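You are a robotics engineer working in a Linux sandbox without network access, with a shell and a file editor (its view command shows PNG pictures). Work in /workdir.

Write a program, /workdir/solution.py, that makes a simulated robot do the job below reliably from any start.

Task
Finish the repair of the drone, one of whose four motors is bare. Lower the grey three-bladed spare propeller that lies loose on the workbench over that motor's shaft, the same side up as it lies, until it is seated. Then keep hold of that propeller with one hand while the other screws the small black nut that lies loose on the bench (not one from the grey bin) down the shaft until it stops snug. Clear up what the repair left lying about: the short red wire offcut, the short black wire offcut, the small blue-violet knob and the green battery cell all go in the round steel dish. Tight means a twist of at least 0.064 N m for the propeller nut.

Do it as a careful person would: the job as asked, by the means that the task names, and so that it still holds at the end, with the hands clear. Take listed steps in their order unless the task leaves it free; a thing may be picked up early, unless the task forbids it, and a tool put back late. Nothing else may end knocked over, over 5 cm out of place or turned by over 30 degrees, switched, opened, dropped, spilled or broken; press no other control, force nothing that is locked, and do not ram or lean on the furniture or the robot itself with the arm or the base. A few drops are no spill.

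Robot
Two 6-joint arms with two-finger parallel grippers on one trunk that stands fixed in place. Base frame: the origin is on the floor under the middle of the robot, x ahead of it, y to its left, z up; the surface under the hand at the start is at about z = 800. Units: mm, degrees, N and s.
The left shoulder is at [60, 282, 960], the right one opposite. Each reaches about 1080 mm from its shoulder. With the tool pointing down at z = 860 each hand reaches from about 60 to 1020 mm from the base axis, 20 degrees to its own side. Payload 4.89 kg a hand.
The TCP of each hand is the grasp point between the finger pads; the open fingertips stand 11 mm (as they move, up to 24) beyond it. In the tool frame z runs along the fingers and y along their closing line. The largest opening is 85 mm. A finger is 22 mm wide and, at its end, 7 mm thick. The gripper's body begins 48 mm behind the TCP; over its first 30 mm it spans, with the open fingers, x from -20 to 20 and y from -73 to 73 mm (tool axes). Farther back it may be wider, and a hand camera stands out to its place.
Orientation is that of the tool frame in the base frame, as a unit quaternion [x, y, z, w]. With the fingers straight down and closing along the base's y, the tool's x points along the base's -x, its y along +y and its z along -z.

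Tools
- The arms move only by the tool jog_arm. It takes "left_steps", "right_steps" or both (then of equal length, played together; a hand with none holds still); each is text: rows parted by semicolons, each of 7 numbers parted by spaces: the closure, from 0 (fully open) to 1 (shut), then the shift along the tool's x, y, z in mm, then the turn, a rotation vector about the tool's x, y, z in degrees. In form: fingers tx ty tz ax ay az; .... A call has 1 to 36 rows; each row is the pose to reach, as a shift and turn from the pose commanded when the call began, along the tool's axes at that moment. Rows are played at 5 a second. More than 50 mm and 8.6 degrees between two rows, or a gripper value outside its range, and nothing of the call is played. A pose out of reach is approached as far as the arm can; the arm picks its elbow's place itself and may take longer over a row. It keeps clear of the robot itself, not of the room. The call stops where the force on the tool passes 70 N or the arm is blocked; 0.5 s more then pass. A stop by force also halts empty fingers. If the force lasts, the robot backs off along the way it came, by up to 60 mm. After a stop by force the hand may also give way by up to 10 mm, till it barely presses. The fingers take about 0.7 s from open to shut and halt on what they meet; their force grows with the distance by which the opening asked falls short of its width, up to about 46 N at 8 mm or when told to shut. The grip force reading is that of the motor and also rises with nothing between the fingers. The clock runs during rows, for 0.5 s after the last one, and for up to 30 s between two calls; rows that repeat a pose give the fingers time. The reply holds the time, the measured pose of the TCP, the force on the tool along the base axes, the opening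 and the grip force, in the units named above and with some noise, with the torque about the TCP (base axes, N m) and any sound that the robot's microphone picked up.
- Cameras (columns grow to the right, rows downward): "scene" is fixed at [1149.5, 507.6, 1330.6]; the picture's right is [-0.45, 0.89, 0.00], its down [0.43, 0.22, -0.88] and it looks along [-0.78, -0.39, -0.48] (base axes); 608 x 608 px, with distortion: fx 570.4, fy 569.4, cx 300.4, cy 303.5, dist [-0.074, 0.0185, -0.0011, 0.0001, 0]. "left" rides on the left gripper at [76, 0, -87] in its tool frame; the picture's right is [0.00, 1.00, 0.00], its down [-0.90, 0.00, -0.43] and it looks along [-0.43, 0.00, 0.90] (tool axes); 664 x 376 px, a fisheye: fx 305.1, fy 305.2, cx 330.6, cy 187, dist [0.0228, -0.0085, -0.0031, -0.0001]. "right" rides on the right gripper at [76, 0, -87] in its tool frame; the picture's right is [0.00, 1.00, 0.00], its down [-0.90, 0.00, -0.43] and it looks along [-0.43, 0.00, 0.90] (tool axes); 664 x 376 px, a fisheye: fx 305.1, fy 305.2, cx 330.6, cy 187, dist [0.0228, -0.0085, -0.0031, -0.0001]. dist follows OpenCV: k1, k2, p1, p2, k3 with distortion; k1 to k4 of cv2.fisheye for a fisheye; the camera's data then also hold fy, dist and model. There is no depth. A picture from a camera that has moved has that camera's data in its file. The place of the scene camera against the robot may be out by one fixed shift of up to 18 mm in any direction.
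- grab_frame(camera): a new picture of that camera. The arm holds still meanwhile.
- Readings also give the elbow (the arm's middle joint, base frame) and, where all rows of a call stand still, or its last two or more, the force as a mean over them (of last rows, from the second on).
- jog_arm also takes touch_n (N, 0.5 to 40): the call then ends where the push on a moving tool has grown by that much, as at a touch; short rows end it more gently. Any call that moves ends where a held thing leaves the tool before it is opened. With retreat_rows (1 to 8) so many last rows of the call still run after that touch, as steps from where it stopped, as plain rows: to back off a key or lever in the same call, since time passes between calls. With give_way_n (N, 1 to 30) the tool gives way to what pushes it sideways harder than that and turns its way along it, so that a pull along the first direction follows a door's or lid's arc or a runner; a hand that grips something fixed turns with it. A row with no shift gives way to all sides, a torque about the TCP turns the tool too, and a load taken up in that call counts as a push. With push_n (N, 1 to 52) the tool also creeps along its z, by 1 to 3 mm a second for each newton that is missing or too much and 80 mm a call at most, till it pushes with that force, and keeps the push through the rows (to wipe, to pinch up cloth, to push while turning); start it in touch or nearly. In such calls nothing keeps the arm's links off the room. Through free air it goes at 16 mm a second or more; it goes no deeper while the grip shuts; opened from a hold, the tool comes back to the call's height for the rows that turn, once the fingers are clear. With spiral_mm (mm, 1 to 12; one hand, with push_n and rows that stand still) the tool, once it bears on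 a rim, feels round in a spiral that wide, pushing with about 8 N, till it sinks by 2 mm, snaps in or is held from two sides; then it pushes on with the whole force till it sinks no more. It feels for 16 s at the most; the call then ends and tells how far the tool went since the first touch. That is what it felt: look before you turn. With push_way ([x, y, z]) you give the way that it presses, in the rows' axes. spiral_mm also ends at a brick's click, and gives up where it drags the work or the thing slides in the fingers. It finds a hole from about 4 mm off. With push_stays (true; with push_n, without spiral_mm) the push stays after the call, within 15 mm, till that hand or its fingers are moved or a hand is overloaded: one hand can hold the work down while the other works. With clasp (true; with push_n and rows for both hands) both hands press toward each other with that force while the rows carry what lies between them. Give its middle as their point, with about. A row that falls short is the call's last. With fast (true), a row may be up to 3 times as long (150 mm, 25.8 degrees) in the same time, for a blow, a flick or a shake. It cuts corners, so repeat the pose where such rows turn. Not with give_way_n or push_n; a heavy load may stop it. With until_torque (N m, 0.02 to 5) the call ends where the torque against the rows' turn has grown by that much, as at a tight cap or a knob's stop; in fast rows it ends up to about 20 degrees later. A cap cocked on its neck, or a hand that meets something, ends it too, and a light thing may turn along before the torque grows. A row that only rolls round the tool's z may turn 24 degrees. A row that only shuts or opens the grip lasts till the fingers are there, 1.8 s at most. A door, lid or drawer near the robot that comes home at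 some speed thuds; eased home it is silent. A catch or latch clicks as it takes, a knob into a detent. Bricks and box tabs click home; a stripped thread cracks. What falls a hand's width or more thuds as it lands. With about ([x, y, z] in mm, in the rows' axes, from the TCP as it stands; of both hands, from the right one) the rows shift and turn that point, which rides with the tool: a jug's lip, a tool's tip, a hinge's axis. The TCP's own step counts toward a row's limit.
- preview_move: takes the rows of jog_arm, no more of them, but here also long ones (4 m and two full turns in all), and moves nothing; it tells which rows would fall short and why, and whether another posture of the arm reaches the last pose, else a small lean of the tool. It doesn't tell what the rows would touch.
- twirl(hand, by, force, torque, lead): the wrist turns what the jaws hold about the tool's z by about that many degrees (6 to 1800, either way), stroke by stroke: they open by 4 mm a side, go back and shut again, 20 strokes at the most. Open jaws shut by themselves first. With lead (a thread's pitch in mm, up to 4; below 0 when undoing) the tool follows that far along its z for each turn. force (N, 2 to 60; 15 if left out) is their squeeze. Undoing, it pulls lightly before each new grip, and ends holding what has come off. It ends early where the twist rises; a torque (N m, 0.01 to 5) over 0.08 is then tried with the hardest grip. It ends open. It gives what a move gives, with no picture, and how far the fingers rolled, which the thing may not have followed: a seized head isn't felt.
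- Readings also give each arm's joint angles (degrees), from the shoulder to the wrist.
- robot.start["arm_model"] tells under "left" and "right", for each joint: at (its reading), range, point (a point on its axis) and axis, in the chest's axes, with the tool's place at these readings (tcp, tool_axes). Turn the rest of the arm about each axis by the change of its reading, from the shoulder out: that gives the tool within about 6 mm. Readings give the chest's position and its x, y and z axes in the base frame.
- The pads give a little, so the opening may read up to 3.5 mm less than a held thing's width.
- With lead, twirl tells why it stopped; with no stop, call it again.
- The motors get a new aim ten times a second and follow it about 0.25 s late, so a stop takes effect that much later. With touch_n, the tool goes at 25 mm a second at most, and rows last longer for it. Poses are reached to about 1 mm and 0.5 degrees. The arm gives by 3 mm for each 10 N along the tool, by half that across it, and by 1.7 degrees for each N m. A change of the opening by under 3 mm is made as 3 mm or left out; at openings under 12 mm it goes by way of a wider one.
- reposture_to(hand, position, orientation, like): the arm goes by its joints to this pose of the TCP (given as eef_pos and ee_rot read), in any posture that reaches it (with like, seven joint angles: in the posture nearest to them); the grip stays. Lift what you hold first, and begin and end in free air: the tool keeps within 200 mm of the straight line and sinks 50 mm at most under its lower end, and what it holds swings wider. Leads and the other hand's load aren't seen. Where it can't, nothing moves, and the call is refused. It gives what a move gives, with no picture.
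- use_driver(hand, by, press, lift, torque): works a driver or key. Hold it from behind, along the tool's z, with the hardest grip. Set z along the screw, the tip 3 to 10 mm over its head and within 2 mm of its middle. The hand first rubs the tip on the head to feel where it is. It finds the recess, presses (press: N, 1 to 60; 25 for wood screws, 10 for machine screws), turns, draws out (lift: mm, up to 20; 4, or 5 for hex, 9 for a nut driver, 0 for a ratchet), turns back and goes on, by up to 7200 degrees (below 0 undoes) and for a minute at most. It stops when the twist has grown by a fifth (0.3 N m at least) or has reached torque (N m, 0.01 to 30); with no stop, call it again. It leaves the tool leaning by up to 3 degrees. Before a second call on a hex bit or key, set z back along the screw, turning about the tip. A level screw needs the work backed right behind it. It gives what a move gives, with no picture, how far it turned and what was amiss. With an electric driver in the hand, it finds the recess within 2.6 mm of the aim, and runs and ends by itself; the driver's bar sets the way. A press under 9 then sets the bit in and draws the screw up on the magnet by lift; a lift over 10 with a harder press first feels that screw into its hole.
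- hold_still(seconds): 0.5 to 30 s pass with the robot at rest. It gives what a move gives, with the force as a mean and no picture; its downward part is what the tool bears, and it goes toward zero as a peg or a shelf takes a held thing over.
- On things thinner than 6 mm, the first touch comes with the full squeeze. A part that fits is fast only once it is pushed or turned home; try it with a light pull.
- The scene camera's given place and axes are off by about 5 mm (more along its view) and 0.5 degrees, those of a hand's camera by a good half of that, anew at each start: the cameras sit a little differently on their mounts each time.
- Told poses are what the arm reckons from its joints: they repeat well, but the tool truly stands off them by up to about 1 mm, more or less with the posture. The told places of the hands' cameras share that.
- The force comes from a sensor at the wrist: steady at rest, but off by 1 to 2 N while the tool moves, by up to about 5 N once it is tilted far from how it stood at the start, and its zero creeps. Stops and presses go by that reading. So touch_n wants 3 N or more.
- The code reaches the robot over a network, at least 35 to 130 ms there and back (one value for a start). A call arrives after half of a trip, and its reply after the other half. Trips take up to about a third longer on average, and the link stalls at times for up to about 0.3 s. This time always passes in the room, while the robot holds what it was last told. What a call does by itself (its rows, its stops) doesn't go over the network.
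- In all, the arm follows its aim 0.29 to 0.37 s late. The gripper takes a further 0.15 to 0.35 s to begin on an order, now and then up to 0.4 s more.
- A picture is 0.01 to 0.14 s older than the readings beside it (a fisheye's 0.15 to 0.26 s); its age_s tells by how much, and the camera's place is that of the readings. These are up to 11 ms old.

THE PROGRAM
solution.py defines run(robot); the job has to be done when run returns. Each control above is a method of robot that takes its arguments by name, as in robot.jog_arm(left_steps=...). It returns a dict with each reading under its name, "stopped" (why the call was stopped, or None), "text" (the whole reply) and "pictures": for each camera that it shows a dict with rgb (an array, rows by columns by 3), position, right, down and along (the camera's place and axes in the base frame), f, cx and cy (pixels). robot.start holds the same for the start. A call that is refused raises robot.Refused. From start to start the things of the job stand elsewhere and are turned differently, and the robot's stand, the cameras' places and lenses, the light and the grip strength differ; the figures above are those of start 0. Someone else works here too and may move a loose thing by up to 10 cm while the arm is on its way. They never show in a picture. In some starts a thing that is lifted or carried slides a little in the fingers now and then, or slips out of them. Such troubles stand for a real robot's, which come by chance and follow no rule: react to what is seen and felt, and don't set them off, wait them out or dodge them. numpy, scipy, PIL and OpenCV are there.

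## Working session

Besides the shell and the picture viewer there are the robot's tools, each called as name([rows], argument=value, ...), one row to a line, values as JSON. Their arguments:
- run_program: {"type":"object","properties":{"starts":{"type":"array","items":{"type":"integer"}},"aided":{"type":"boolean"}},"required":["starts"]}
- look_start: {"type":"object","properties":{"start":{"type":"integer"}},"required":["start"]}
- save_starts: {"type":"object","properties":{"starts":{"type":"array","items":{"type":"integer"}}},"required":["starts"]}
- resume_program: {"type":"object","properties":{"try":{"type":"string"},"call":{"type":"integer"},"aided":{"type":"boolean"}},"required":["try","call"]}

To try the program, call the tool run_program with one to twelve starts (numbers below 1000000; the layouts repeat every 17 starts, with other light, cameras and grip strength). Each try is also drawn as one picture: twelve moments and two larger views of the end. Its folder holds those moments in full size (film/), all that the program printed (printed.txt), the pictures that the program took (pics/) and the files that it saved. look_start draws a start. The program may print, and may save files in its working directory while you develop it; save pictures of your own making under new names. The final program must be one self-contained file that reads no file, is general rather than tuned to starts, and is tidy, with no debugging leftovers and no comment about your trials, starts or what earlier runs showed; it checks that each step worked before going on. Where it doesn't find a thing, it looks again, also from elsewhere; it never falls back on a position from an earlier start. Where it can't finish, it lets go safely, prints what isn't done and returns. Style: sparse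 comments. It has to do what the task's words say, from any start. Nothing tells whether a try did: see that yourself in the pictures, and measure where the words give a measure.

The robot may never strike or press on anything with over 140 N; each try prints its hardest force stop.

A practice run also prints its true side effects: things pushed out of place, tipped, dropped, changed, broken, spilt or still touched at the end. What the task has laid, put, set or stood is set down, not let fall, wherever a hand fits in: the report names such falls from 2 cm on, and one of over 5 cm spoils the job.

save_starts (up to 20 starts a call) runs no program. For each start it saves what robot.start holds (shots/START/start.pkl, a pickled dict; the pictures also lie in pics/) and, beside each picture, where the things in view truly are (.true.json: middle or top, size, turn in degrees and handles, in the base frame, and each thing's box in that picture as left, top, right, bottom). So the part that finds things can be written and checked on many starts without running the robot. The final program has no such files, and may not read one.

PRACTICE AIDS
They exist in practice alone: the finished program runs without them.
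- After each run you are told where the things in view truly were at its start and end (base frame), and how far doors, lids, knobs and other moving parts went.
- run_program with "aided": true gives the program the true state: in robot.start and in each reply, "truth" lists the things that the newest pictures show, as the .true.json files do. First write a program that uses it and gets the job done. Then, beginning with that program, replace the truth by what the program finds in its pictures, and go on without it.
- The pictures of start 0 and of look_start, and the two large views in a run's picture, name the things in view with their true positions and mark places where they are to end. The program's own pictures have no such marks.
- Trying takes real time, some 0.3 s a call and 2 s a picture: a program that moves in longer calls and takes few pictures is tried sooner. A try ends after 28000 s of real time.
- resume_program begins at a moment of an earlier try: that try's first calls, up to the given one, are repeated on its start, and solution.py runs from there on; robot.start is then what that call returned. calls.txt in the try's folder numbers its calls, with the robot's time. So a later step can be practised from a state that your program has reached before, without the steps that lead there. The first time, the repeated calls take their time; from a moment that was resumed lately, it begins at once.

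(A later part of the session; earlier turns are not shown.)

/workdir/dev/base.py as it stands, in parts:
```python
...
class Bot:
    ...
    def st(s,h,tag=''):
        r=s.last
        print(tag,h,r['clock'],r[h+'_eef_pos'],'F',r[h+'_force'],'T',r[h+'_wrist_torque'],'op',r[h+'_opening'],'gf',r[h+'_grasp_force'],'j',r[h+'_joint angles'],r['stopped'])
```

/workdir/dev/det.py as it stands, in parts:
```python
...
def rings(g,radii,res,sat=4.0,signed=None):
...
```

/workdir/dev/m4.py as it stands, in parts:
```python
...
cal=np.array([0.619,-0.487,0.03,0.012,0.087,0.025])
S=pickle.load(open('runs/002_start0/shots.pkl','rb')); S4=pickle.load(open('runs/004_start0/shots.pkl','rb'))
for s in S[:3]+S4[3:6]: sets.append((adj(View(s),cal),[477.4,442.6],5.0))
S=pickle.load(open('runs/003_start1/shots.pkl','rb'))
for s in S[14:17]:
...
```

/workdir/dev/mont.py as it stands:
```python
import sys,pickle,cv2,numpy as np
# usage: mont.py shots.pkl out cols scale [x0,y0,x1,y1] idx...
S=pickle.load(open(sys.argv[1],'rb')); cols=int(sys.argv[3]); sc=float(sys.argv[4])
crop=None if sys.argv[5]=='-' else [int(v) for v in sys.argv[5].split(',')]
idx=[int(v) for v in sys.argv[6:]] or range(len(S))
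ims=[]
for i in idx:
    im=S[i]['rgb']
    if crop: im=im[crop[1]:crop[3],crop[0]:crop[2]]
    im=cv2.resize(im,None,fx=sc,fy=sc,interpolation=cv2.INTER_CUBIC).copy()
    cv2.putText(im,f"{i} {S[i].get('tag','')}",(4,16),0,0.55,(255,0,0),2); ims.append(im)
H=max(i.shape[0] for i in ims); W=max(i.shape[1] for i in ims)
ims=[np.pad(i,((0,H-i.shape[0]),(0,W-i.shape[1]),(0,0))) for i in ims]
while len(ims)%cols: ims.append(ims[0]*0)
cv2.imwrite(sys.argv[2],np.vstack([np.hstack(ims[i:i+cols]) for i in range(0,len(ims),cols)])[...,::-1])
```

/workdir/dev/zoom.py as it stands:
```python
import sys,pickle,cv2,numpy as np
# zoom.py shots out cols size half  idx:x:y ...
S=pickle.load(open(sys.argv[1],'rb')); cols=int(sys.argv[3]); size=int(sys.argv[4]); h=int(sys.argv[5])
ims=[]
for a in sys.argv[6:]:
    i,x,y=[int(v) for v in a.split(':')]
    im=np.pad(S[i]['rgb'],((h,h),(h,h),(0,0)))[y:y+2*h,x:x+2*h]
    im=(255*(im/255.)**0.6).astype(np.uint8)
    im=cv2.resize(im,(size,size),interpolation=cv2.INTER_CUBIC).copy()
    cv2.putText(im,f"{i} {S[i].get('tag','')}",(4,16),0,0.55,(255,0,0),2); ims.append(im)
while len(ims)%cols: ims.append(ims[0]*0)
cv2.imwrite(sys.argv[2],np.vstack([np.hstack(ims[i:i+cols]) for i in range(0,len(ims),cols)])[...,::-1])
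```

View /workdir/v/a.png

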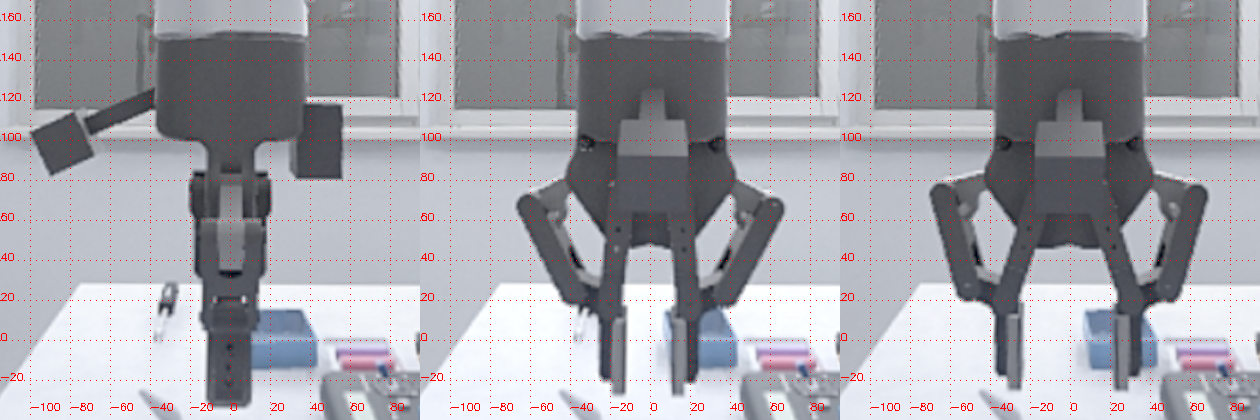

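```bash
mkdir -p /workdir/src; cd /workdir
cat > src/a_head.py <<'E'
"""Fits the spare propeller and its nut to the drone, then clears the leftovers into the dish."""
import itertools
from collections import namedtuple
from functools import cached_property

import cv2
import numpy as np
from scipy import ndimage, optimize
from scipy.spatial.transform import Rotation

BENCH = 800.0
UP = np.array([0.0, 0.0, 1.0])
MOTOR_TOP = BENCH + 67.5
SHAFT_TOP = BENCH + 84.5
HUB_HEIGHT = 8.0
DISH_RIM = BENCH + 30.0
DISH_RADIUS = 64.0

Kind = namedtuple('Kind', 'colour height length thickness')
KINDS = {
    'nut': Kind('dark', 2.0, (7, 16), (5.5, 13)),
    'red wire': Kind('red', 2.3, (30, 50), (2, 8)),
    'black wire': Kind('dark', 2.3, (30, 50), (2, 8)),
    'knob': Kind('violet', 9.0, (15, 36), (14, 27)),
    'cell': Kind('green', 9.0, (54, 82), (13, 27)),
}
Sighting = namedtuple('Sighting', 'place angle score')


class Trouble(Exception):
    """A step cannot go on."""


def heading(degrees):
    a = np.radians(degrees)
    return np.stack([np.cos(a), np.sin(a), np.zeros_like(a)], -1)


def bearing(vector):
    return float(np.degrees(np.arctan2(vector[1], vector[0])))


def wrap(degrees, period=360.0):
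    return (degrees + period / 2) % period - period / 2


def at_height(place, z):
    return np.array([place[0], place[1], z], float)


def apart(a, b):
    return float(np.hypot(a[0] - b[0], a[1] - b[1]))


def pointing_down(yaw=0.0, lean=0.0):
    """Tool axes, fingers down; lean tips the wrist away from the camera's side."""
    turn = Rotation.from_euler('z', yaw, degrees=True).as_matrix()
    tip = Rotation.from_euler('y', lean, degrees=True).as_matrix()
    return turn @ np.diag([-1.0, 1.0, -1.0]) @ tip

E
cat > src/b_see.py <<'E'

# ---------------------------------------------------------------- seeing

class View:
    """A picture from a hand camera. mount corrects the camera's told place and axes."""

    def __init__(self, picture, mount):
        self.picture = picture
        told = Rotation.from_matrix(np.array([picture[k] for k in ('right', 'down', 'along')]).T).as_matrix()
        self.origin = np.array(picture['position']) + told @ mount[:3]
        self.axes = told @ Rotation.from_rotvec(mount[3:], degrees=True).as_matrix()
        height = self.origin[2] - BENCH
        self.half = 1.1 * height
        self.step = self.half / 300
        self.centre = self.origin + 0.3 * height * self.axes[:, 2]

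    def pixel(self, points):
        p = self.picture
        q = (points - self.origin) @ self.axes
        r = np.hypot(q[..., 0], q[..., 1]) + 1e-9
        t = np.arctan2(r, q[..., 2])
        t = t * np.polyval([*p['dist'][::-1], 1.0], t * t)
        return q[..., :2] * (t / r)[..., None] * [p['f'], p['fy']] + [p['cx'], p['cy']]

    def slide(self, points, z):
        """Where the lines of sight through the points cross the height z."""
        rays = points - self.origin
        return self.origin + rays * ((z - self.origin[2]) / rays[..., 2:])

    def plan(self, centre, half, step, z):
        """The picture as a plan at the height z (rows along x), and where it holds anything."""
        ticks = np.arange(-half, half + 1e-6, step)
        x, y = np.meshgrid(centre[0] + ticks, centre[1] + ticks, indexing='ij')
        uv = self.pixel(np.stack([x, y, np.full_like(x, z)], -1)).astype(np.float32)
        rgb = np.asarray(self.picture['rgb'])
        seen = ((uv > 2) & (uv < np.array(rgb.shape[1::-1]) - 3)).all(-1)
        image = cv2.remap(rgb, uv[..., 0], uv[..., 1], cv2.INTER_CUBIC, borderMode=cv2.BORDER_REPLICATE)
        return image.astype(np.float32), seen

    def grey(self, centre, half, step, z):
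        return self.plan(centre, half, step, z)[0].mean(2)

    @cached_property
    def tint(self):
        """The plan of the bench with colours as shares of the bare bench's; 0 out of view."""
        image, seen = self.plan(self.centre, self.half, self.step, BENCH)
        image = cv2.GaussianBlur(image, (0, 0), 0.7)
        light = image.mean(2)
        usual = np.median(image[seen & (light >= np.percentile(light[seen], 55))], axis=0)
        share = image / usual
        smooth = cv2.morphologyEx(share.mean(2), cv2.MORPH_GRADIENT, np.ones((7, 7))) < 0.13
        bare = (seen & smooth & (share.min(2) > 0.6) & (np.ptp(share, axis=2) < 0.12)).astype(np.float32)
        spread = 15 / self.step
        weight = cv2.GaussianBlur(bare, (0, 0), spread)[..., None] + 0.002
        local = (cv2.GaussianBlur(share * bare[..., None], (0, 0), spread) + 0.002) / weight
        return share / local * seen[..., None]

    @cached_property
    def colours(self):
        r, g, b = np.moveaxis(self.tint, 2, 0)
        return {
            'red': r - np.maximum(g, b) > 0.14,
            'green': (g - r > 0.14) & (g - b > 0.04),
            'violet': (b - np.maximum(r, g) > 0.16) & (np.abs(g - r) < 0.35 * (b - r)),
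            'dark': (self.tint.max(2) < 0.62) & (np.ptp(self.tint, axis=2) < 0.16),
        }

    @cached_property
    def bare(self):
        light = self.tint.mean(2)
        smooth = cv2.morphologyEx(light, cv2.MORPH_GRADIENT, np.ones((3, 3))) < 0.11
        return smooth & (np.abs(light - 1) < 0.2) & (np.ptp(self.tint, axis=2) < 0.12)

    def cell_of(self, points):
        return (self.slide(points, BENCH)[..., :2] - self.centre[:2] + self.half) / self.step

    def place_of(self, cell, z):
        return self.slide(at_height(self.centre[:2] - self.half + np.asarray(cell) * self.step, BENCH), z)

    def things(self, name):
        """Blobs of this kind's colour and size that lie by themselves on the bench."""
        kind = KINDS[name]
        mask = cv2.morphologyEx(self.colours[kind.colour].astype(np.uint8), cv2.MORPH_CLOSE,
                                disc(1.5 / self.step))
        count, labels, stats, _ = cv2.connectedComponentsWithStats(mask)
        found = []
        for k in range(1, count):
            if not 30 < stats[k, cv2.CC_STAT_AREA] * self.step ** 2 < 2200:
                continue
            blob = ndimage.binary_fill_holes(labels == k)
            cells = np.argwhere(blob)
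            spreads, directions = np.linalg.eigh(np.cov(cells.T))
            length = (np.ptp(cells @ directions[:, 1]) + 1) * self.step
            thickness = len(cells) * self.step ** 2 / length
            if not (kind.length[0] < length < kind.length[1] and kind.thickness[0] < thickness < kind.thickness[1]):
                continue
            away = cv2.distanceTransform((~blob).astype(np.uint8), cv2.DIST_L2, 3) * self.step
            alone = self.bare[(away > 5) & (away < 11)].mean()
            if alone > 0.5:
                place = self.place_of(cells.mean(0), BENCH + kind.height)
                found.append(Sighting(place, bearing(directions[:, 1]), alone))
                if DEBUG: found[-1] = Sighting(place, (length, thickness, self.tint[blob].mean(0)), alone)
        return found


def disc(radius):
    n = 2 * max(1, int(round(radius))) + 1
    return cv2.getStructuringElement(cv2.MORPH_ELLIPSE, (n, n))

DEBUG = True
E
cat > dev/lab.py <<'E'
import json,glob,collections,numpy as np,pickle
def labels():
    L=collections.defaultdict(dict)
    for n in range(37):
        for c in('scene','left','right'):
            for t in json.load(open(f'/workdir/shots/{n}/pics/000_{c}.true.json'))['things']:
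                L[n%17][(t['name'],tuple(t['centre']))]=t
    out={}
    for l in range(17):
        g=lambda w,f=lambda c:c[2]<820:sorted([(k[1],t.get('yaw')) for k,t in L[l].items() if w in k[0] and f(k[1])],key=lambda a:-a[0][1])
        w=g('offcut'); out[l]={'red wire':w[0],'black wire':w[-1],'knob':g('control knob')[0],'cell':g('lithium')[-1],'dish':g('dish')[0],'prop':g('spare')[0],'motor':(g('drone motor',lambda c:c[1]>-30) or [None])[0]}
    return out
def load(fn):
    import cv2
    p=json.load(open(fn[:-4]+'.json')); p['rgb']=cv2.imread(fn)[...,::-1].copy(); return p
E
cat > dev/t1.py <<'E'
import sys,time; sys.path.insert(0,'dev'); from lab import *
exec(open('src/a_head.py').read()+open('src/b_see.py').read())
np.set_printoptions(precision=2,suppress=True)
L=labels(); st=collections.defaultdict(list); t0=time.time()
for n in range(37):
    for c in('left','right'):
        v=View(load(f'shots/{n}/pics/000_{c}.png'),np.zeros(6))
        for k in KINDS:
            f=v.things(k); T=L[n%17].get(k); ok=False
            for s in f:
                if T and apart(s.place,T[0])<10: st[k].append([*s.angle[:2],*s.angle[2],s.score,apart(s.place,T[0])]); ok=True
                elif k=='nut' and 500<s.place[0]<640 and -80<s.place[1]<70: st[k].append([*s.angle[:2],*s.angle[2],s.score,0]); ok=True
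                else: print('false',n,c,k,s.place[:2].round(),np.hstack(s.angle),round(s.score,2))
            if T and not ok:
                P=np.array(T[0]); uv=v.pixel(P); ce=v.cell_of(P)
                if 30<uv[1]<220 and 30<uv[0]<630 and (ce>30).all() and (ce<570).all(): print('miss',n,c,k,uv.round())
for k in st: a=np.array(st[k]); print(k,len(a),'\n',a.min(0),'\n',a.max(0))
print(time.time()-t0, {l:L[l]['motor'] and L[l]['motor'][0][:2] for l in L})
E
python3 dev/t1.py
```

```text
false 0 right black wire [ 748. -415.] [49.94  6.15  0.35  0.34  0.37] 0.58
false 1 right nut [ 606. -584.] [11.48  6.34  0.37  0.37  0.39] 0.6
false 2 left red wire [874. 343.] [45.65  4.81  0.82  0.64  0.66] 0.69
false 2 right red wire [745. 199.] [34.69  3.17  0.69  0.51  0.54] 0.8
false 2 right red wire [808. 171.] [31.41  4.97  0.82  0.62  0.64] 0.76
false 2 right red wire [ 818. -566.] [40.08  5.54  0.99  0.81  0.69] 0.65
false 2 right black wire [ 736. -454.] [38.39  7.44  0.32  0.31  0.34] 0.59
false 3 left nut [426. 546.] [11.13  5.69  0.4   0.41  0.47] 0.84
miss 3 left knob [ 99. 152.]
false 3 right nut [ 969. -588.] [12.28  6.22  0.36  0.43  0.44] 0.69
false 3 right black wire [ 915. -562.] [44.27  7.05  0.39  0.39  0.41] 0.83
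false 4 left nut [378. 539.] [10.91  5.61  0.46  0.46  0.49] 0.83
false 4 left black wire [863. 193.] [33.71  2.27  0.59  0.59  0.6 ] 0.7
false 4 left black wire [866. 157.] [33.58  2.05  0.6   0.59  0.6 ] 0.76
false 4 right red wire [ 707. -547.] [41.13  4.11  1.07  0.85  0.82] 0.6
false 5 left black wire [892. 202.] [31.9   3.68  0.58  0.51  0.49] 0.68
false 5 right nut [971.  33.] [14.07  6.35  0.36  0.36  0.33] 0.77
false 5 right red wire [ 763. -507.] [41.34  4.91  0.91  0.74  0.63] 0.63
false 5 right black wire [ 683. -397.] [38.18  6.83  0.28  0.26  0.29] 0.55
false 6 left red wire [782. 416.] [30.67  2.55  0.85  0.64  0.69] 0.79
false 6 left red wire [792. 325.] [48.7   3.25  0.84  0.63  0.68] 0.86
false 6 right red wire [708. 216.] [46.77  5.74  0.82  0.63  0.66] 0.82
false 6 right black wire [899. 226.] [31.44  2.9   0.51  0.53  0.58] 0.7
false 7 left nut [479. 591.] [9.36 6.12 0.41 0.42 0.46] 0.76
miss 8 left knob [90. 80.]
false 8 right red wire [ 833. -526.] [33.95  6.34  1.06  0.88  0.77] 0.65
false 9 left nut [369. 552.] [12.02  6.53  0.48  0.48  0.5 ] 0.6
false 9 left black wire [852.  54.] [32.74  2.4   0.6   0.59  0.6 ] 0.6
false 9 left black wire [854. 241.] [47.24  2.08  0.6   0.6   0.6 ] 0.72
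false 9 right nut [ 946. -449.] [14.85  8.08  0.55  0.57  0.58] 0.58
false 9 right red wire [ 717. -573.] [30.33  3.39  0.96  0.79  0.8 ] 0.52
false 9 right red wire [760. 119.] [36.65  4.94  0.85  0.68  0.69] 0.78
false 9 right black wire [897. 201.] [41.41  2.48  0.6   0.6   0.6 ] 0.56
false 10 left nut [427. 598.] [10.45  6.69  0.3   0.31  0.38] 0.74
miss 11 left knob [109. 106.]
miss 12 left knob [82. 65.]
false 12 right red wire [661. 219.] [42.29  5.4   0.79  0.61  0.63] 0.83
false 12 right red wire [704. 198.] [32.3   3.21  0.76  0.58  0.61] 0.76
false 12 right red wire [764. 172.] [34.19  4.77  0.83  0.63  0.66] 0.77
false 12 right black wire [745. 199.] [49.04  2.5   0.59  0.45  0.49] 0.79
false 13 left nut [482. 596.] [10.6   8.    0.32  0.33  0.37] 0.56
false 13 right red wire [824. 201.] [35.86  4.25  0.76  0.58  0.6 ] 0.76
false 13 right red wire [865. 173.] [38.03  6.25  0.81  0.62  0.64] 0.79
false 13 right black wire [ 500. -270.] [45.84  5.55  0.52  0.51  0.5 ] 0.75
miss 14 left knob [104. 109.]
false 14 right red wire [ 767. -613.] [41.22  4.26  0.85  0.67  0.55] 0.82
miss 15 left red wire [103.  48.]
false 16 left nut [428. 646.] [9.07 7.06 0.43 0.45 0.48] 0.73
false 16 left red wire [872. 339.] [35.09  3.91  0.85  0.67  0.7 ] 0.79
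miss 16 left knob [ 95. 117.]
false 16 right red wire [ 821. -508.] [35.53  3.96  1.18  1.02  0.92] 0.6
false 17 left nut [430. 643.] [11.64  6.22  0.38  0.38  0.4 ] 0.6
false 17 left nut [ 748. -174.] [12.1   5.81  0.36  0.36  0.37] 0.51
false 17 right red wire [ 772. -458.] [35.95  3.6   0.97  0.79  0.77] 0.53
false 17 right red wire [ 817. -523.] [45.32  7.17  0.97  0.75  0.62] 0.9
miss 18 left knob [126. 188.]
false 18 right red wire [562.  67.] [42.09  7.33  0.64  0.41  0.43] 0.94
false 18 right black wire [ 802. -396.] [42.71  7.65  0.31  0.3   0.33] 0.58
false 18 right cell [488.  -8.] [70.79 22.57  0.34  0.6   0.44] 0.53
miss 18 right cell [547.  36.]
false 19 left nut [427. 599.] [12.18  6.42  0.4   0.41  0.44] 0.65
false 19 right red wire [ 770. -494.] [34.05  3.29  0.98  0.81  0.8 ] 0.51
false 19 right red wire [ 812. -558.] [42.85  5.91  1.01  0.83  0.71] 0.79
false 20 left nut [427. 548.] [9.53 5.82 0.39 0.4  0.46] 0.88
false 20 left black wire [ 415. -333.] [44.17  6.79  0.52  0.52  0.5 ] 0.56
false 20 left black wire [ 534. -335.] [40.56  5.9   0.55  0.53  0.52] 0.8
false 20 right red wire [ 764. -539.] [40.76  4.14  1.04  0.83  0.8 ] 0.55
false 20 right red wire [ 807. -606.] [46.85  4.04  1.05  0.86  0.74] 0.65
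miss 21 left knob [83. 44.]
false 21 right red wire [ 777. -615.] [38.59  5.23  1.01  0.82  0.7 ] 0.77
false 22 right red wire [ 742. -503.] [33.51  2.5   0.87  0.71  0.62] 0.66
false 22 right black wire [ 519. -686.] [47.49  2.06  0.52  0.54  0.57] 0.61
false 22 right black wire [816.  62.] [46.23  3.29  0.49  0.48  0.5 ] 0.59
false 22 right black wire [ 855. -468.] [46.33  6.86  0.35  0.36  0.38] 0.77
miss 23 left knob [110.  40.]
false 23 right red wire [ 822. -567.] [31.73  3.82  0.76  0.61  0.53] 0.9
false 23 right black wire [904. 301.] [46.55  2.77  0.56  0.57  0.59] 0.78
false 23 right black wire [909. 257.] [30.37  3.33  0.55  0.56  0.58] 0.67
miss 24 left knob [107.  42.]
false 24 right red wire [766. 222.] [47.12  5.64  0.82  0.63  0.65] 0.84
false 24 right red wire [862. 170.] [38.99  5.37  0.85  0.64  0.67] 0.8
false 24 right red wire [ 873. -561.] [30.94  5.04  1.03  0.86  0.76] 0.61
false 24 right black wire [ 851. -649.] [42.93  4.34  0.42  0.43  0.56] 0.54
false 25 left nut [426. 640.] [10.57  6.55  0.44  0.44  0.45] 0.67
false 25 left black wire [902. 346.] [43.36  2.39  0.59  0.59  0.6 ] 0.72
false 25 left black wire [899. 399.] [47.3   2.31  0.6   0.6   0.61] 0.74
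false 25 left black wire [908. 298.] [35.19  2.59  0.59  0.59  0.59] 0.71
false 25 left black wire [910. 263.] [33.76  2.48  0.59  0.59  0.6 ] 0.7
miss 25 left knob [ 97. 131.]
false 25 right red wire [712. 267.] [36.21  4.93  0.82  0.65  0.65] 0.78
false 25 right red wire [814. 218.] [36.5   5.41  0.83  0.65  0.66] 0.76
false 25 right red wire [ 823. -528.] [34.4   6.35  1.    0.81  0.7 ] 0.91
false 26 left nut [375. 542.] [12.51  6.58  0.38  0.39  0.43] 0.61
miss 26 left knob [114.  63.]
false 26 right red wire [ 769. -620.] [38.69  5.62  0.88  0.7   0.59] 0.92
false 26 right black wire [858. 125.] [35.3   4.18  0.51  0.51  0.53] 0.74
false 27 left red wire [882. 374.] [35.53  2.27  0.82  0.66  0.67] 0.67
false 27 left black wire [902. 346.] [48.91  2.38  0.57  0.58  0.6 ] 0.8
false 27 left black wire [917. 173.] [33.    2.08  0.57  0.59  0.6 ] 0.75
false 28 right red wire [ 807. -559.] [40.91  3.93  1.08  0.92  0.82] 0.67
false 29 left nut [377. 598.] [11.32  7.24  0.32  0.34  0.37] 0.64
false 29 right red wire [ 765. -566.] [38.07  6.33  0.83  0.65  0.54] 0.96
false 29 right red wire [762. 172.] [34.33  4.32  0.77  0.56  0.61] 0.79
false 29 right red wire [813. 160.] [30.62  4.72  0.79  0.59  0.63] 0.74
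false 29 right black wire [ 686. -458.] [37.11  7.37  0.34  0.34  0.37] 0.52
false 29 right black wire [859. 180.] [48.12  3.93  0.47  0.48  0.53] 0.77
false 30 right red wire [ 722. -423.] [32.93  5.75  1.07  0.88  0.75] 0.6
false 31 right red wire [ 715. -539.] [39.76  4.27  1.05  0.84  0.82] 0.6
false 31 right black wire [ 543. -694.] [48.81  4.23  0.59  0.58  0.59] 0.56
false 31 right black wire [ 585. -718.] [31.37  3.66  0.6   0.6   0.6 ] 0.51
false 31 right black wire [813. -39.] [37.14  2.96  0.5   0.5   0.51] 0.65
false 32 right black wire [ 858. -511.] [45.99  5.82  0.38  0.38  0.4 ] 0.87
false 33 left nut [426. 656.] [11.55  7.71  0.38  0.38  0.39] 0.64
false 33 right red wire [ 779. -450.] [36.51  3.74  1.03  0.84  0.82] 0.64
false 33 right red wire [ 824. -517.] [45.24  5.79  1.    0.8   0.66] 0.81
false 33 right black wire [ 990. -152.] [32.97  7.25  0.25  0.26  0.25] 0.51
false 34 left nut [432. 649.] [8.2  7.74 0.32 0.34 0.39] 0.67
miss 34 left knob [87. 58.]
false 34 right black wire [ 514. -245.] [40.76  7.    0.52  0.52  0.51] 0.74
false 34 right knob [ 716. -412.] [33.71 15.19  0.33  0.47  0.78] 0.55
false 35 right red wire [ 883. -531.] [33.96  6.39  0.96  0.78  0.66] 0.88
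false 35 right black wire [808. 209.] [38.25  3.41  0.55  0.45  0.47] 0.85
false 36 left nut [430. 596.] [12.34  7.75  0.42  0.42  0.44] 0.73
miss 36 left knob [114. 121.]
nut 73 
 [10.35  5.97  0.3   0.3   0.33  0.97  0.  ] 
 [15.23  8.22  0.52  0.52  0.53  1.    0.  ]
black wire 66 
 [37.44  3.52  0.34  0.35  0.37  0.93  0.4 ] 
 [44.55  5.68  0.52  0.51  0.54  1.    7.87]
red wire 63 
 [37.72  4.02  0.67  0.44  0.46  0.52  0.37] 
 [43.71  7.7   0.9   0.62  0.62  1.    9.02]
knob 46 
 [21.91 14.53  0.33  0.32  0.66  0.61  0.46] 
 [35.99 17.68  0.47  0.46  0.9   1.    7.03]
cell 30 
 [59.65 17.01  0.33  0.61  0.44  0.51  0.43] 
 [79.89 24.81  0.45  0.8   0.57  0.92  7.52]
86.829758644104 {0: (752.0, 77.0), 1: (802.0, 77.0), 2: (752.0, 27.0), 3: (752.0, -23.0), 4: (702.0, -23.0), 5: (702.0, 77.0), 6: (752.0, 27.0), 7: (802.0, 27.0), 8: (752.0, 77.0), 9: (702.0, -23.0), 10: (752.0, 27.0), 11: (752.0, 27.0), 12: (702.0, 27.0), 13: (802.0, 27.0), 14: (702.0, -23.0), 15: (702.0, 27.0), 16: (752.0, 77.0)}
```

```bash
cd /workdir; cat > dev/s3.py <<'E'
import sys,time; sys.path.insert(0,'dev'); from lab import *
exec(open('src/a_head.py').read()+open('src/b_see.py').read())
ims=[]
for r,M in(('002_start0',(752,77)),('003_start1',(802,77))):
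    for i,s in enumerate(pickle.load(open(f'runs/{r}/shots.pkl','rb'))):
        if s['cam']=='scene': continue
        v=View(s,np.zeros(6)); P=at_height(M,867); uv=v.pixel(P); d=P-v.origin
        ang=np.degrees(np.arccos(-d[2]/np.linalg.norm(d)))
        if 20<uv[0]<640 and 10<uv[1]<300 and ang<42:
            im=v.plan(P,45,0.4,867)[0].astype(np.uint8); cv2.putText(im,f'{i} {-d[2]:.0f} {ang:.0f}',(4,16),0,0.5,(255,0,0),1); ims.append(im)
ims=ims[:12]
while len(ims)%6: ims.append(ims[0]*0)
cv2.imwrite('v/a.png',np.vstack([np.hstack(ims[i:i+6]) for i in range(0,len(ims),6)])[...,::-1])
E
python3 dev/s3.py
```

```text
(no output)
```

View /workdir/v/a.png

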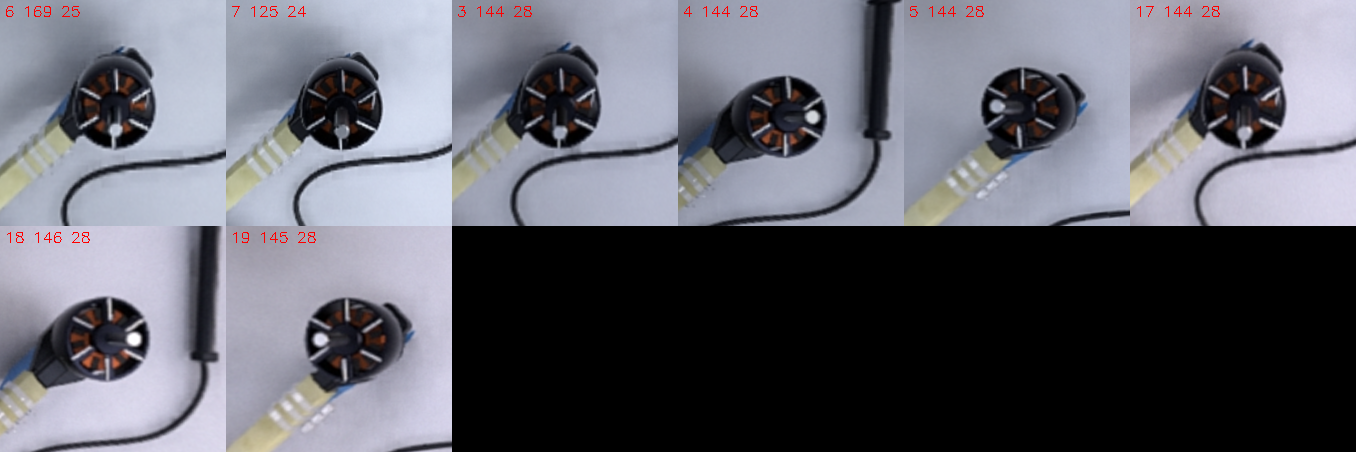

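```bash
cd /workdir; python3 - <<'E'
import pickle,glob
for f in sorted(glob.glob('runs/0*/shots.pkl')):
    print(f.split('/')[1],[(i,s['tag']) for i,s in enumerate(pickle.load(open(f,'rb')))] if not f.split('/')[1].startswith(('002','003')) else '')
E
```

```text
002_start0 
003_start1 
004_start0 [(0, 'cal'), (1, 'cal'), (2, 'cal'), (3, 'prop'), (4, 'pre'), (5, 'pre'), (6, 'grip'), (7, 'lift'), (8, '')]
005_start0 [(0, 'prop'), (1, 'grip'), (2, 'lift'), (3, 'wait'), (4, 'prop'), (5, 'grip'), (6, 'lift'), (7, 'wait'), (8, 'prop'), (9, 'grip'), (10, 'lift'), (11, 'wait'), (12, 'prop'), (13, 'grip'), (14, 'lift'), (15, 'wait')]
006_start0 [(0, 'prop'), (1, 'pre'), (2, 'lift 0 3'), (3, 'prop'), (4, 'pre'), (5, 'lift 20 10'), (6, 'prop'), (7, 'pre'), (8, 'lift 30 14'), (9, 'prop'), (10, 'pre'), (11, 'lift 45 21'), (12, 'prop'), (13, 'pre'), (14, 'lift 45 -39')]
007_start0 [(0, 'held'), (1, 'held'), (2, 'held'), (3, 'in'), (4, 'end')]
008_start0 [(0, 'end'), (1, 'after')]
009_start0 [(0, 'end')]
010_start0 [(0, 'after'), (1, 'nut'), (2, 'nut'), (3, 'nut'), (4, 'nut'), (5, 'at'), (6, 'hold'), (7, '')]
011_start0 [(0, 'pre'), (1, 'grip'), (2, 'lift'), (3, 'over'), (4, 'hover'), (5, 'end'), (6, 'end')]
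012_start0 [(0, 'tw'), (1, 'tw'), (2, 'tw'), (3, 'tw')]
015_start0 [(0, '0 22'), (1, '90 22'), (2, '90 45'), (3, '90 85')]
```

```bash
cd /workdir; python3 dev/zoom.py runs/011_start0/shots.pkl v/a.png 5 280 70 1:330:225 2:330:225 3:330:205 4:330:225 5:330:225; python3 dev/mont.py runs/007_start0/shots.pkl v/b.png 2 1.05 - 0 2; python3 - <<'E'
import cv2,numpy as np
a=cv2.imread('/workdir/v/a.png');b=cv2.imread('/workdir/v/b.png');W=max(a.shape[1],b.shape[1])
cv2.imwrite('/workdir/v/a.png',np.vstack([np.pad(i,((0,0),(0,W-i.shape[1]),(0,0))) for i in(a,b)]))
E
```

```text
(no output)
```

View /workdir/v/a.png

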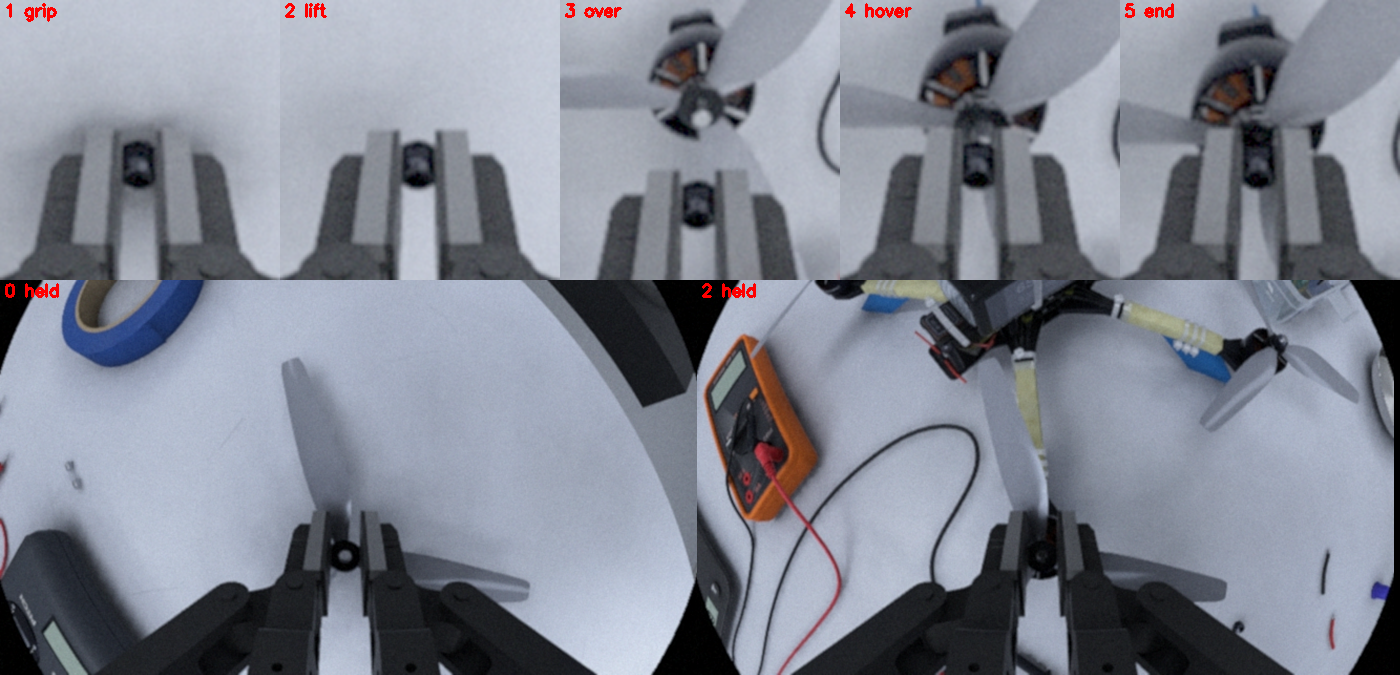

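```bash
cd /workdir; python3 - <<'E'
s=open('src/b_see.py').read()
a=s.index('    def things(self, name):'); 
s=s[:a]+'''    def steep(self, place):
        return apart(place, self.origin) < self.origin[2] - place[2]

    def things(self, name):
        """Blobs of this kind's colour and size that lie by themselves on the bench."""
        kind = KINDS[name]
        mask = cv2.morphologyEx(self.colours[kind.colour].astype(np.uint8), cv2.MORPH_CLOSE,
                                disc(1.5 / self.step))
        count, labels, stats, _ = cv2.connectedComponentsWithStats(mask)
        plain = (np.abs(self.tint.mean(2) - 1) < 0.25) & (np.ptp(self.tint, axis=2) < 0.12)
        found = []
        for k in range(1, count):
            if not 30 < stats[k, cv2.CC_STAT_AREA] * self.step ** 2 < 2200:
                continue
            blob = ndimage.binary_fill_holes(labels == k)
            cells = np.argwhere(blob)
            axis = np.linalg.eigh(np.cov(cells.T))[1][:, 1]
            length = (np.ptp(cells @ axis) + 1) * self.step
            thickness = len(cells) * self.step ** 2 / length
            place = self.place_of(cells.mean(0), BENCH + kind.height)
            if (kind.length[0] < length < kind.length[1] and kind.thickness[0] < thickness < kind.thickness[1]
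                    and self.steep(place)):
                away = cv2.distanceTransform((~blob).astype(np.uint8), cv2.DIST_L2, 3) * self.step
                alone = plain[(away > 3) & (away < 10)].mean()
                if alone > 0.6:
                    found.append(Sighting(place, bearing(axis), alone))
        return found


def disc(radius):
    n = 2 * max(1, int(round(radius))) + 1
    return cv2.getStructuringElement(cv2.MORPH_ELLIPSE, (n, n))


def square(half, step):
    ticks = np.arange(-int(half / step), int(half / step) + 1) * step
    return np.meshgrid(ticks, ticks, indexing='ij')


def correlate(image, kernel):
    return cv2.filter2D(image.astype(np.float32), -1, kernel.astype(np.float32))


def summit(scores, centre, half, step, z):
    """The best place within half of the middle of a square map of scores, and its score."""
    rim = int(round((len(scores) - 1) / 2 - half / step))
    inner = scores[rim:-rim, rim:-rim]
    i, j = np.array(np.unravel_index(np.argmax(inner), inner.shape)) + rim
    top = scores[i, j]
    sides = np.array([[scores[i - 1, j], scores[i + 1, j]], [scores[i, j - 1], scores[i, j + 1]]])
    nudge = 0.5 * (sides[:, 0] - sides[:, 1]) / np.minimum(sides.sum(1) - 2 * top, -1e-9)
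    cell = np.array([i, j]) + np.clip(nudge, -1, 1) - (len(scores) - 1) / 2
    return at_height(centre[:2] + cell * step, z), float(top)


def slopes(view, centre, half, step, z, faint):
    """Brightness gradients as complex numbers, levelled to about 1 where well above faint."""
    image, seen = view.plan(centre, half, step, z)
    gx, gy = np.gradient(cv2.GaussianBlur(image.mean(2), (0, 0), 1.0) / step)
    return (gx + 1j * gy) / (np.hypot(gx, gy) + faint) * seen


def doubled(field):
    return field * field / (np.abs(field) + 1e-9)


def agreement(field, kernel):
    return correlate(field.real, kernel.real) + correlate(field.imag, kernel.imag)


def find_circles(view, centre, half, z, rings, step=0.2, faint=20):
    """Concentric edges; each ring is (radius, 1 if brighter outside, -1 if darker, 0 if either)."""
    reach = max(radius for radius, _ in rings) + 6 * step
    field = slopes(view, centre, half + reach, step, z, faint)
    x, y = square(reach, step)
    outward = np.exp(1j * np.arctan2(y, x))
    scores = 0
    for radius, sign in rings:
        band = np.exp(-0.5 * ((np.hypot(x, y) - radius) / (1.5 * step)) ** 2)
        kernel = outward * band / band.sum()
        scores += sign * agreement(field, kernel) if sign else agreement(doubled(field), doubled(kernel))
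    place, score = summit(scores / len(rings), centre, half, step, z)
    return Sighting(place, 0.0, score)


def find_rotor(views, centre, half, z, step=1.5):
    """The outline of three blades at the height z."""
    field = sum(doubled(slopes(view, centre, half + 90, step, z, 3)) for view in views) / len(views)
    x, y = square(86, step)
    best = Sighting(centre, 0.0, -1.0)
    for angle in np.arange(0, 120, 4 * step / 3):
        kernel = np.zeros(x.shape, complex)
        for blade in np.radians(angle + np.array([0, 120, 240])):
            along, across = x * np.cos(blade) + y * np.sin(blade), y * np.cos(blade) - x * np.sin(blade)
            edge = np.abs(across) - np.interp(along, [20, 35, 55, 80], [7.5, 8.7, 8, 6])
            kernel -= np.exp(2j * blade) * np.exp(-0.5 * (edge / 1.2) ** 2) * ((along > 20) & (along < 80))
        place, score = summit(agreement(field, kernel / np.abs(kernel).sum()), centre, half, step, z)
        if score > best.score:
            best = Sighting(place, float(angle), score)
    return best


def find_spokes(view, centre, half, step=0.3):
    """The six bright spokes on top of a bare motor."""
    image, seen = view.plan(centre, half + 20, step, MOTOR_TOP)
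    light = image.mean(2) / np.percentile(np.asarray(view.picture['rgb']), 75)
    light = np.minimum(light, 1.0) * seen
    x, y = square(19, step)
    best = Sighting(centre, 0.0, -1.0)
    for angle in np.arange(0, 60, 10 * step):
        scores = 0
        for spoke in np.radians(angle + np.arange(0, 360, 60)):
            along, across = x * np.cos(spoke) + y * np.sin(spoke), y * np.cos(spoke) - x * np.sin(spoke)
            ridge = (1 - (across / 0.9) ** 2) * np.exp(-0.5 * (across / 0.9) ** 2) * ((along > 7.5) & (along < 15))
            ridge -= np.abs(ridge) * ridge.sum() / np.abs(ridge).sum()
            scores += np.sqrt(np.maximum(correlate(light, ridge / np.abs(ridge).sum()), 0)) / 6
        place, score = summit(scores, centre, half, step, MOTOR_TOP)
        if score > best.score:
            best = Sighting(place, float(angle), score)
    return best


def find_dish(view, centre, half):
    return find_circles(view, centre, half, DISH_RIM, [(DISH_RADIUS, 0)], step=1.0, faint=5)

'''
open('src/b_see.py','w').write(s)
s=open('src/a_head.py').read()
s=s.replace("(30, 50), (2, 8))","(32, 50), (3, 8.5))")
open('src/a_head.py','w').write(s)
E
cat > dev/t2.py <<'E'
import sys,time; sys.path.insert(0,'dev'); from lab import *
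exec(open('src/a_head.py').read()+open('src/b_see.py').read())
np.set_printoptions(precision=1,suppress=True)
L=labels()
def vis(v,P):
    uv=v.pixel(P); return tuple(uv.round().astype(int).tolist())
for n in range(0,37,2):
    l=L[n%17]; t0=time.time()
    v=View(load(f'shots/{n}/pics/000_left.png'),np.zeros(6)); w=View(load(f'shots/{n}/pics/000_right.png'),np.zeros(6))
    (c,yaw)=l['prop']; H=np.array(c)-7.5*heading(yaw)+14.1*heading(yaw+90); D=at_height(l['dish'][0],830); M=at_height(l['motor'][0],867.5)
    r=find_rotor([v],v.centre,0.7*v.half,805); t1=time.time()
    d=find_dish(w,w.centre,0.7*w.half); d2=find_dish(v,v.centre,0.7*v.half); t2=time.time()
    N=M+[-51,-187,0]; q=find_rotor([w],w.centre+[60,0,0],0.5*w.half,873); t3=time.time()
    m=find_spokes(v,M+[-60,60,0],130,0.7);t4=time.time()
    print(n,'prop',vis(v,H),(r.place-H)[:2],round(wrap(r.angle-yaw-20,120)),'%.2f'%r.score,'| dish',vis(w,D),(d.place-D)[:2],'%.2f %.2f'%(d.score,d2.score),'| nb',vis(w,N),(q.place-N)[:2],q.angle,'%.2f'%q.score,'| mot',vis(v,M),(m.place-M)[:2],'%.2f'%m.score)
print(t1-t0,t2-t1,t3-t2,t4-t3)
E
python3 dev/t2.py
```

```text
0 prop (460, 3) [302.5  30.8] 27 0.46 | dish (191, 77) [-1.6 -0.2] 0.48 0.27 | nb (365, 276) [ 8.5 -1.2] 76.0 0.37 | mot (173, 226) [ 0.7 -2.8] 0.19
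2 prop (524, 39) [ 1.7 -5.4] 0 0.65 | dish (284, 50) [-2.7 -1.4] 0.52 0.35 | nb (368, 219) [-2.9  0.1] 80.0 0.54 | mot (234, 269) [-3.8 -0.9] 0.19
4 prop (477, -43) [379.1 124.3] 19 0.43 | dish (358, -144) [281.9 -38. ] 0.24 0.28 | nb (497, 112) [-4.4 -2. ] 78.0 0.60 | mot (227, 223) [ 1.3 -3.9] 0.20
6 prop (385, 17) [ 297.4 -262.8] 21 0.39 | dish (351, 89) [-2.2 -3.4] 0.50 0.32 | nb (360, 238) [-6.6 -4.2] 78.0 0.43 | mot (133, 232) [-7.   6.7] 0.15
8 prop (350, -37) [ 346.  -259.3] 13 0.43 | dish (304, 94) [ 0.2 -2.6] 0.55 0.29 | nb (322, 265) [ 3.4 -1.4] 78.0 0.46 | mot (122, 213) [-1.  -3.1] 0.22
10 prop (463, 22) [-1.1 -4.6] -3 0.49 | dish (342, -55) [442.6 281.6] 0.21 0.34 | nb (417, 184) [-1.  -3.8] 80.0 0.54 | mot (226, 260) [ 9.4 16. ] 0.19
12 prop (437, -40) [312.1 108.2] 0 0.46 | dish (265, 4) [-3.3 -2.6] 0.29 0.25 | nb (345, 215) [-2.2 -2.3] 78.0 0.58 | mot (140, 225) [-2.  -5.6] 0.21
14 prop (484, 66) [-3.1  0.9] 0 0.61 | dish (306, -34) [271.6 -25.1] 0.20 0.27 | nb (445, 212) [-2.4 -4.3] 78.0 0.45 | mot (187, 265) [-85.3 104.7] 0.16
16 prop (421, 64) [0.1 0.8] 1 0.57 | dish (384, -27) [ 1.7 -0.9] 0.24 0.38 | nb (462, 206) [ 2.6 -7.2] 82.0 0.44 | mot (175, 256) [0.2 1.9] 0.14
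18 prop (454, 136) [-0.3 -2.5] 1 0.60 | dish (346, 49) [-0.2 -1.3] 0.38 0.34 | nb (472, 250) [6.  7.3] 78.0 0.31 | mot (227, 322) [-3.9  2.8] 0.24
20 prop (443, 5) [ 389.  -222.1] 13 0.41 | dish (418, -83) [240.5 -58.6] 0.22 0.37 | nb (519, 145) [13.2 -9.2] 78.0 0.36 | mot (236, 250) [-2.2 -3.3] 0.20
22 prop (382, -24) [418.   83.9] -45 0.43 | dish (411, -125) [340.6 185.9] 0.24 0.30 | nb (518, 112) [-1.2 -4.1] 80.0 0.50 | mot (159, 202) [-1.1 -0.2] 0.26
24 prop (467, -15) [310.   36.1] -44 0.41 | dish (292, 105) [ 1.7 -1.5] 0.53 0.27 | nb (358, 262) [ 0.  -3.2] 78.0 0.44 | mot (161, 237) [-4.4 -2.7] 0.20
26 prop (471, -22) [ 376.8 -253.7] -23 0.40 | dish (299, 27) [-2.6 -1.5] 0.37 0.25 | nb (376, 224) [-3.8 -2.3] 78.0 0.48 | mot (217, 238) [ 9.4 15.5] 0.15
28 prop (454, -9) [ 416.1 -221.6] 5 0.38 | dish (418, -20) [281.7 151.1] 0.21 0.34 | nb (491, 175) [-4.5 -2.9] 76.0 0.48 | mot (237, 264) [ 1.9 20.5] 0.15
30 prop (492, 107) [-1.2  1.5] 0 0.68 | dish (311, 52) [ 2.3 -1.8] 0.50 0.37 | nb (431, 289) [8.2 1.2] 78.0 0.34 | mot (238, 286) [0.5 5.5] 0.17
32 prop (540, -16) [ 368.6 -247.9] 13 0.42 | dish (389, -14) [ 361.9 -344.7] 0.34 0.28 | nb (518, 157) [ 210.8 -305.7] 80.0 0.35 | mot (259, 264) [-6.7  5. ] 0.25
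34 prop (466, 107) [2.5 3. ] 1 0.60 | dish (256, 78) [ 0.5 -2.2] 0.48 0.36 | nb (392, 241) [  77.  -232.6] 66.0 0.33 | mot (205, 300) [-96.5 107.1] 0.15
36 prop (520, 40) [3.2 0.2] 2 0.61 | dish (319, 102) [ 1.5 -4.3] 0.58 0.35 | nb (404, 281) [12.2 -4.2] 74.0 0.35 | mot (223, 278) [-109.    93.1] 0.13
1.7232720851898193 0.4593617916107178 0.9361090660095215 0.5652494430541992
```

```bash
cd /workdir; python3 - <<'E'
s=open('src/b_see.py').read()
a=s.index('def find_circles'); b=s.index('def find_spokes')
s=s[:a]+'''def find_circles(view, centre, half, rings, step=0.2, faint=20):
    """Edges on one upright axis, each (radius, z, 1 if brighter outside, -1 if darker, 0 if either)."""
    reach = max(ring[0] for ring in rings) + 6 * step
    x, y = square(reach, step)
    outward = np.exp(1j * np.arctan2(y, x))
    scores = 0
    for radius, z, sign in rings:
        field = slopes(view, centre, half + reach, step, z, faint)
        band = np.exp(-0.5 * ((np.hypot(x, y) - radius) / (1.5 * step)) ** 2)
        kernel = outward * band / band.sum()
        scores += sign * agreement(field, kernel) if sign else agreement(doubled(field), doubled(kernel))
    place, score = summit(scores / len(rings), centre, half, step, rings[0][1])
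    return Sighting(place, 0.0, score)


def find_rotor(views, centre, half, z, step=2.0):
    """The outline of three blades at the height z."""
    field = sum(doubled(slopes(view, centre, half + 90, step, z, 3)) for view in views) / len(views)
    x, y = square(86, step)
    best = Sighting(centre, 0.0, -1.0)
    for angle in np.arange(0, 120, 1.25 * step):
        scores = []
        for blade in np.radians(angle + np.array([0, 120, 240])):
            along, across = x * np.cos(blade) + y * np.sin(blade), y * np.cos(blade) - x * np.sin(blade)
            edge = np.abs(across) - np.interp(along, [20, 35, 55, 80], [7.5, 8.7, 8, 6])
            outline = np.exp(-0.5 * (edge / 1.3) ** 2) * ((along > 20) & (along < 80))
            scores.append(agreement(field, -np.exp(2j * blade) * outline / outline.sum()))
        place, score = summit((np.mean(scores, 0) + np.min(scores, 0)) / 2, centre, half, step, z)
        if score > best.score:
            best = Sighting(place, float(angle), score)
    return best


'''+s[b:s.index('def find_dish')]+'''def find_dish(view, centre, half):
    return find_circles(view, centre, half, [(DISH_RADIUS, DISH_RIM, 0), (FLOOR_RADIUS, DISH_FLOOR, 0)], 1.0, 5)


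def find_hub(view, centre, half, faint=20):
    return find_circles(view, centre, half, [(6.85, centre[2], 0), (2.5, centre[2], 0)], faint=faint)


def find_shaft_top(view, centre, half):
    return find_circles(view, centre, half, [(2.4, SHAFT_TOP, -1)], faint=60)

'''
open('src/b_see.py','w').write(s)
s=open('src/a_head.py').read()
s=s.replace("DISH_RADIUS = 64.0\n","DISH_RADIUS = 64.0\nDISH_FLOOR = BENCH + 1.5\nFLOOR_RADIUS = 50.0\n")
open('src/a_head.py','w').write(s)
E
cat > dev/t3.py <<'E'
import sys,time; sys.path.insert(0,'dev'); from lab import *
exec(open('src/a_head.py').read()+open('src/b_see.py').read())
np.set_printoptions(precision=2,suppress=True,linewidth=200)
L=labels()
for n in (0,6,8,24,36,1):
    l=L[n%17]; w=View(load(f'shots/{n}/pics/000_right.png'),np.zeros(6)); D=at_height(l['dish'][0],830)
    print(n,'rim',np.array([find_circles(w,D,6,[(r,830,0)],0.6,5).score for r in range(60,68)]),'floor',np.array([find_circles(w,D,6,[(r,801.5,0)],0.6,5).score for r in range(45,55)]))
    v=View(load(f'shots/{n}/pics/000_left.png'),np.zeros(6))
    print('   ',find_dish(w,w.centre,0.7*w.half).score,find_dish(v,v.centre,0.7*v.half).score,find_rotor([v],v.centre,0.7*v.half,805).score)
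for n in (2,14,16,18,30,34,36):
    v=View(load(f'shots/{n}/pics/000_left.png'),np.zeros(6)); t0=time.time(); print(n,find_rotor([v],v.centre,0.7*v.half,805).score,time.time()-t0)
E
python3 dev/t3.py
```

```text
0 rim [0.52 0.51 0.54 0.53 0.53 0.45 0.4  0.41] floor [0.23 0.27 0.31 0.34 0.36 0.39 0.45 0.5  0.55 0.62]
    0.3687824308872223 0.18394778668880463 0.359009325504303
6 rim [0.43 0.47 0.47 0.53 0.55 0.42 0.38 0.37] floor [0.24 0.28 0.29 0.28 0.28 0.33 0.39 0.45 0.49 0.56]
    0.31914272904396057 0.29002317786216736 0.3857276439666748
8 rim [0.48 0.47 0.48 0.53 0.55 0.63 0.59 0.46] floor [0.19 0.22 0.23 0.26 0.27 0.31 0.31 0.36 0.42 0.44]
    0.399081289768219 0.2827833592891693 0.35283058881759644
24 rim [0.47 0.5  0.51 0.55 0.59 0.51 0.44 0.43] floor [0.11 0.14 0.18 0.2  0.21 0.21 0.24 0.31 0.34 0.4 ]
    0.31950369477272034 0.19499024748802185 0.3822252154350281
36 rim [0.47 0.51 0.51 0.54 0.64 0.58 0.48 0.45] floor [0.23 0.26 0.28 0.29 0.3  0.32 0.35 0.39 0.45 0.49]
    0.36224988102912903 0.3401634097099304 0.580133318901062
1 rim [0.47 0.46 0.46 0.49 0.51 0.44 0.39 0.4 ] floor [0.14 0.14 0.14 0.15 0.18 0.23 0.28 0.35 0.41 0.44]
    0.2831113636493683 0.3721340596675873 0.6245392560958862
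2 0.6082488894462585 5.373115539550781
14 0.589934766292572 1.9678912162780762
16 0.49455857276916504 5.63300085067749
18 0.5360154509544373 2.1411635875701904
30 0.616783857345581 5.871525526046753
34 0.5608460903167725 2.5368385314941406
36 0.580133318901062 2.047550678253174
```

```bash
cd /workdir; cat > dev/s4.py <<'E'
import sys,time; sys.path.insert(0,'dev'); from lab import *
exec(open('src/a_head.py').read()+open('src/b_see.py').read())
np.set_printoptions(precision=2,suppress=True,linewidth=200)
ims=[]
for r,M in(('002_start0',(481,-291)),('003_start1',(538,-263))):
    best=None
    for i,s in enumerate(pickle.load(open(f'runs/{r}/shots.pkl','rb'))):
        if s['cam']=='scene': continue
        v=View(s,np.zeros(6)); P=at_height(M,815); uv=v.pixel(P); d=np.linalg.norm(P-v.origin)
        if 100<uv[0]<560 and 80<uv[1]<260 and (best is None or d<best[0]): best=(d,v)
    v=best[1]; print(v.origin-P)
    for z in(801.5,830):
        im=v.plan(P,85,0.5,z)[0].clip(0,255).astype(np.uint8)
        for rr in(50,60,70): 
            for a in range(0,360,10): q=(170+heading(a)*rr*2).astype(int); im[q[0],q[1]]=(255,0,0)
        ims.append(im)
    print('floor',np.array([find_circles(v,P,6,[(r,801.5,0)],0.5,5).score for r in range(50,62)]))
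    print('rim',np.array([find_circles(v,P,6,[(r,830,0)],0.5,5).score for r in range(58,68)]))
cv2.imwrite('v/a.png',np.hstack(ims)[...,::-1])
E
python3 dev/s4.py
```

```text
Traceback (most recent call last):
  File "/workdir/dev/s4.py", line 11, in <module>
    v=best[1]; print(v.origin-P)
      ~~~~^^^
TypeError: 'NoneType' object is not subscriptable
```

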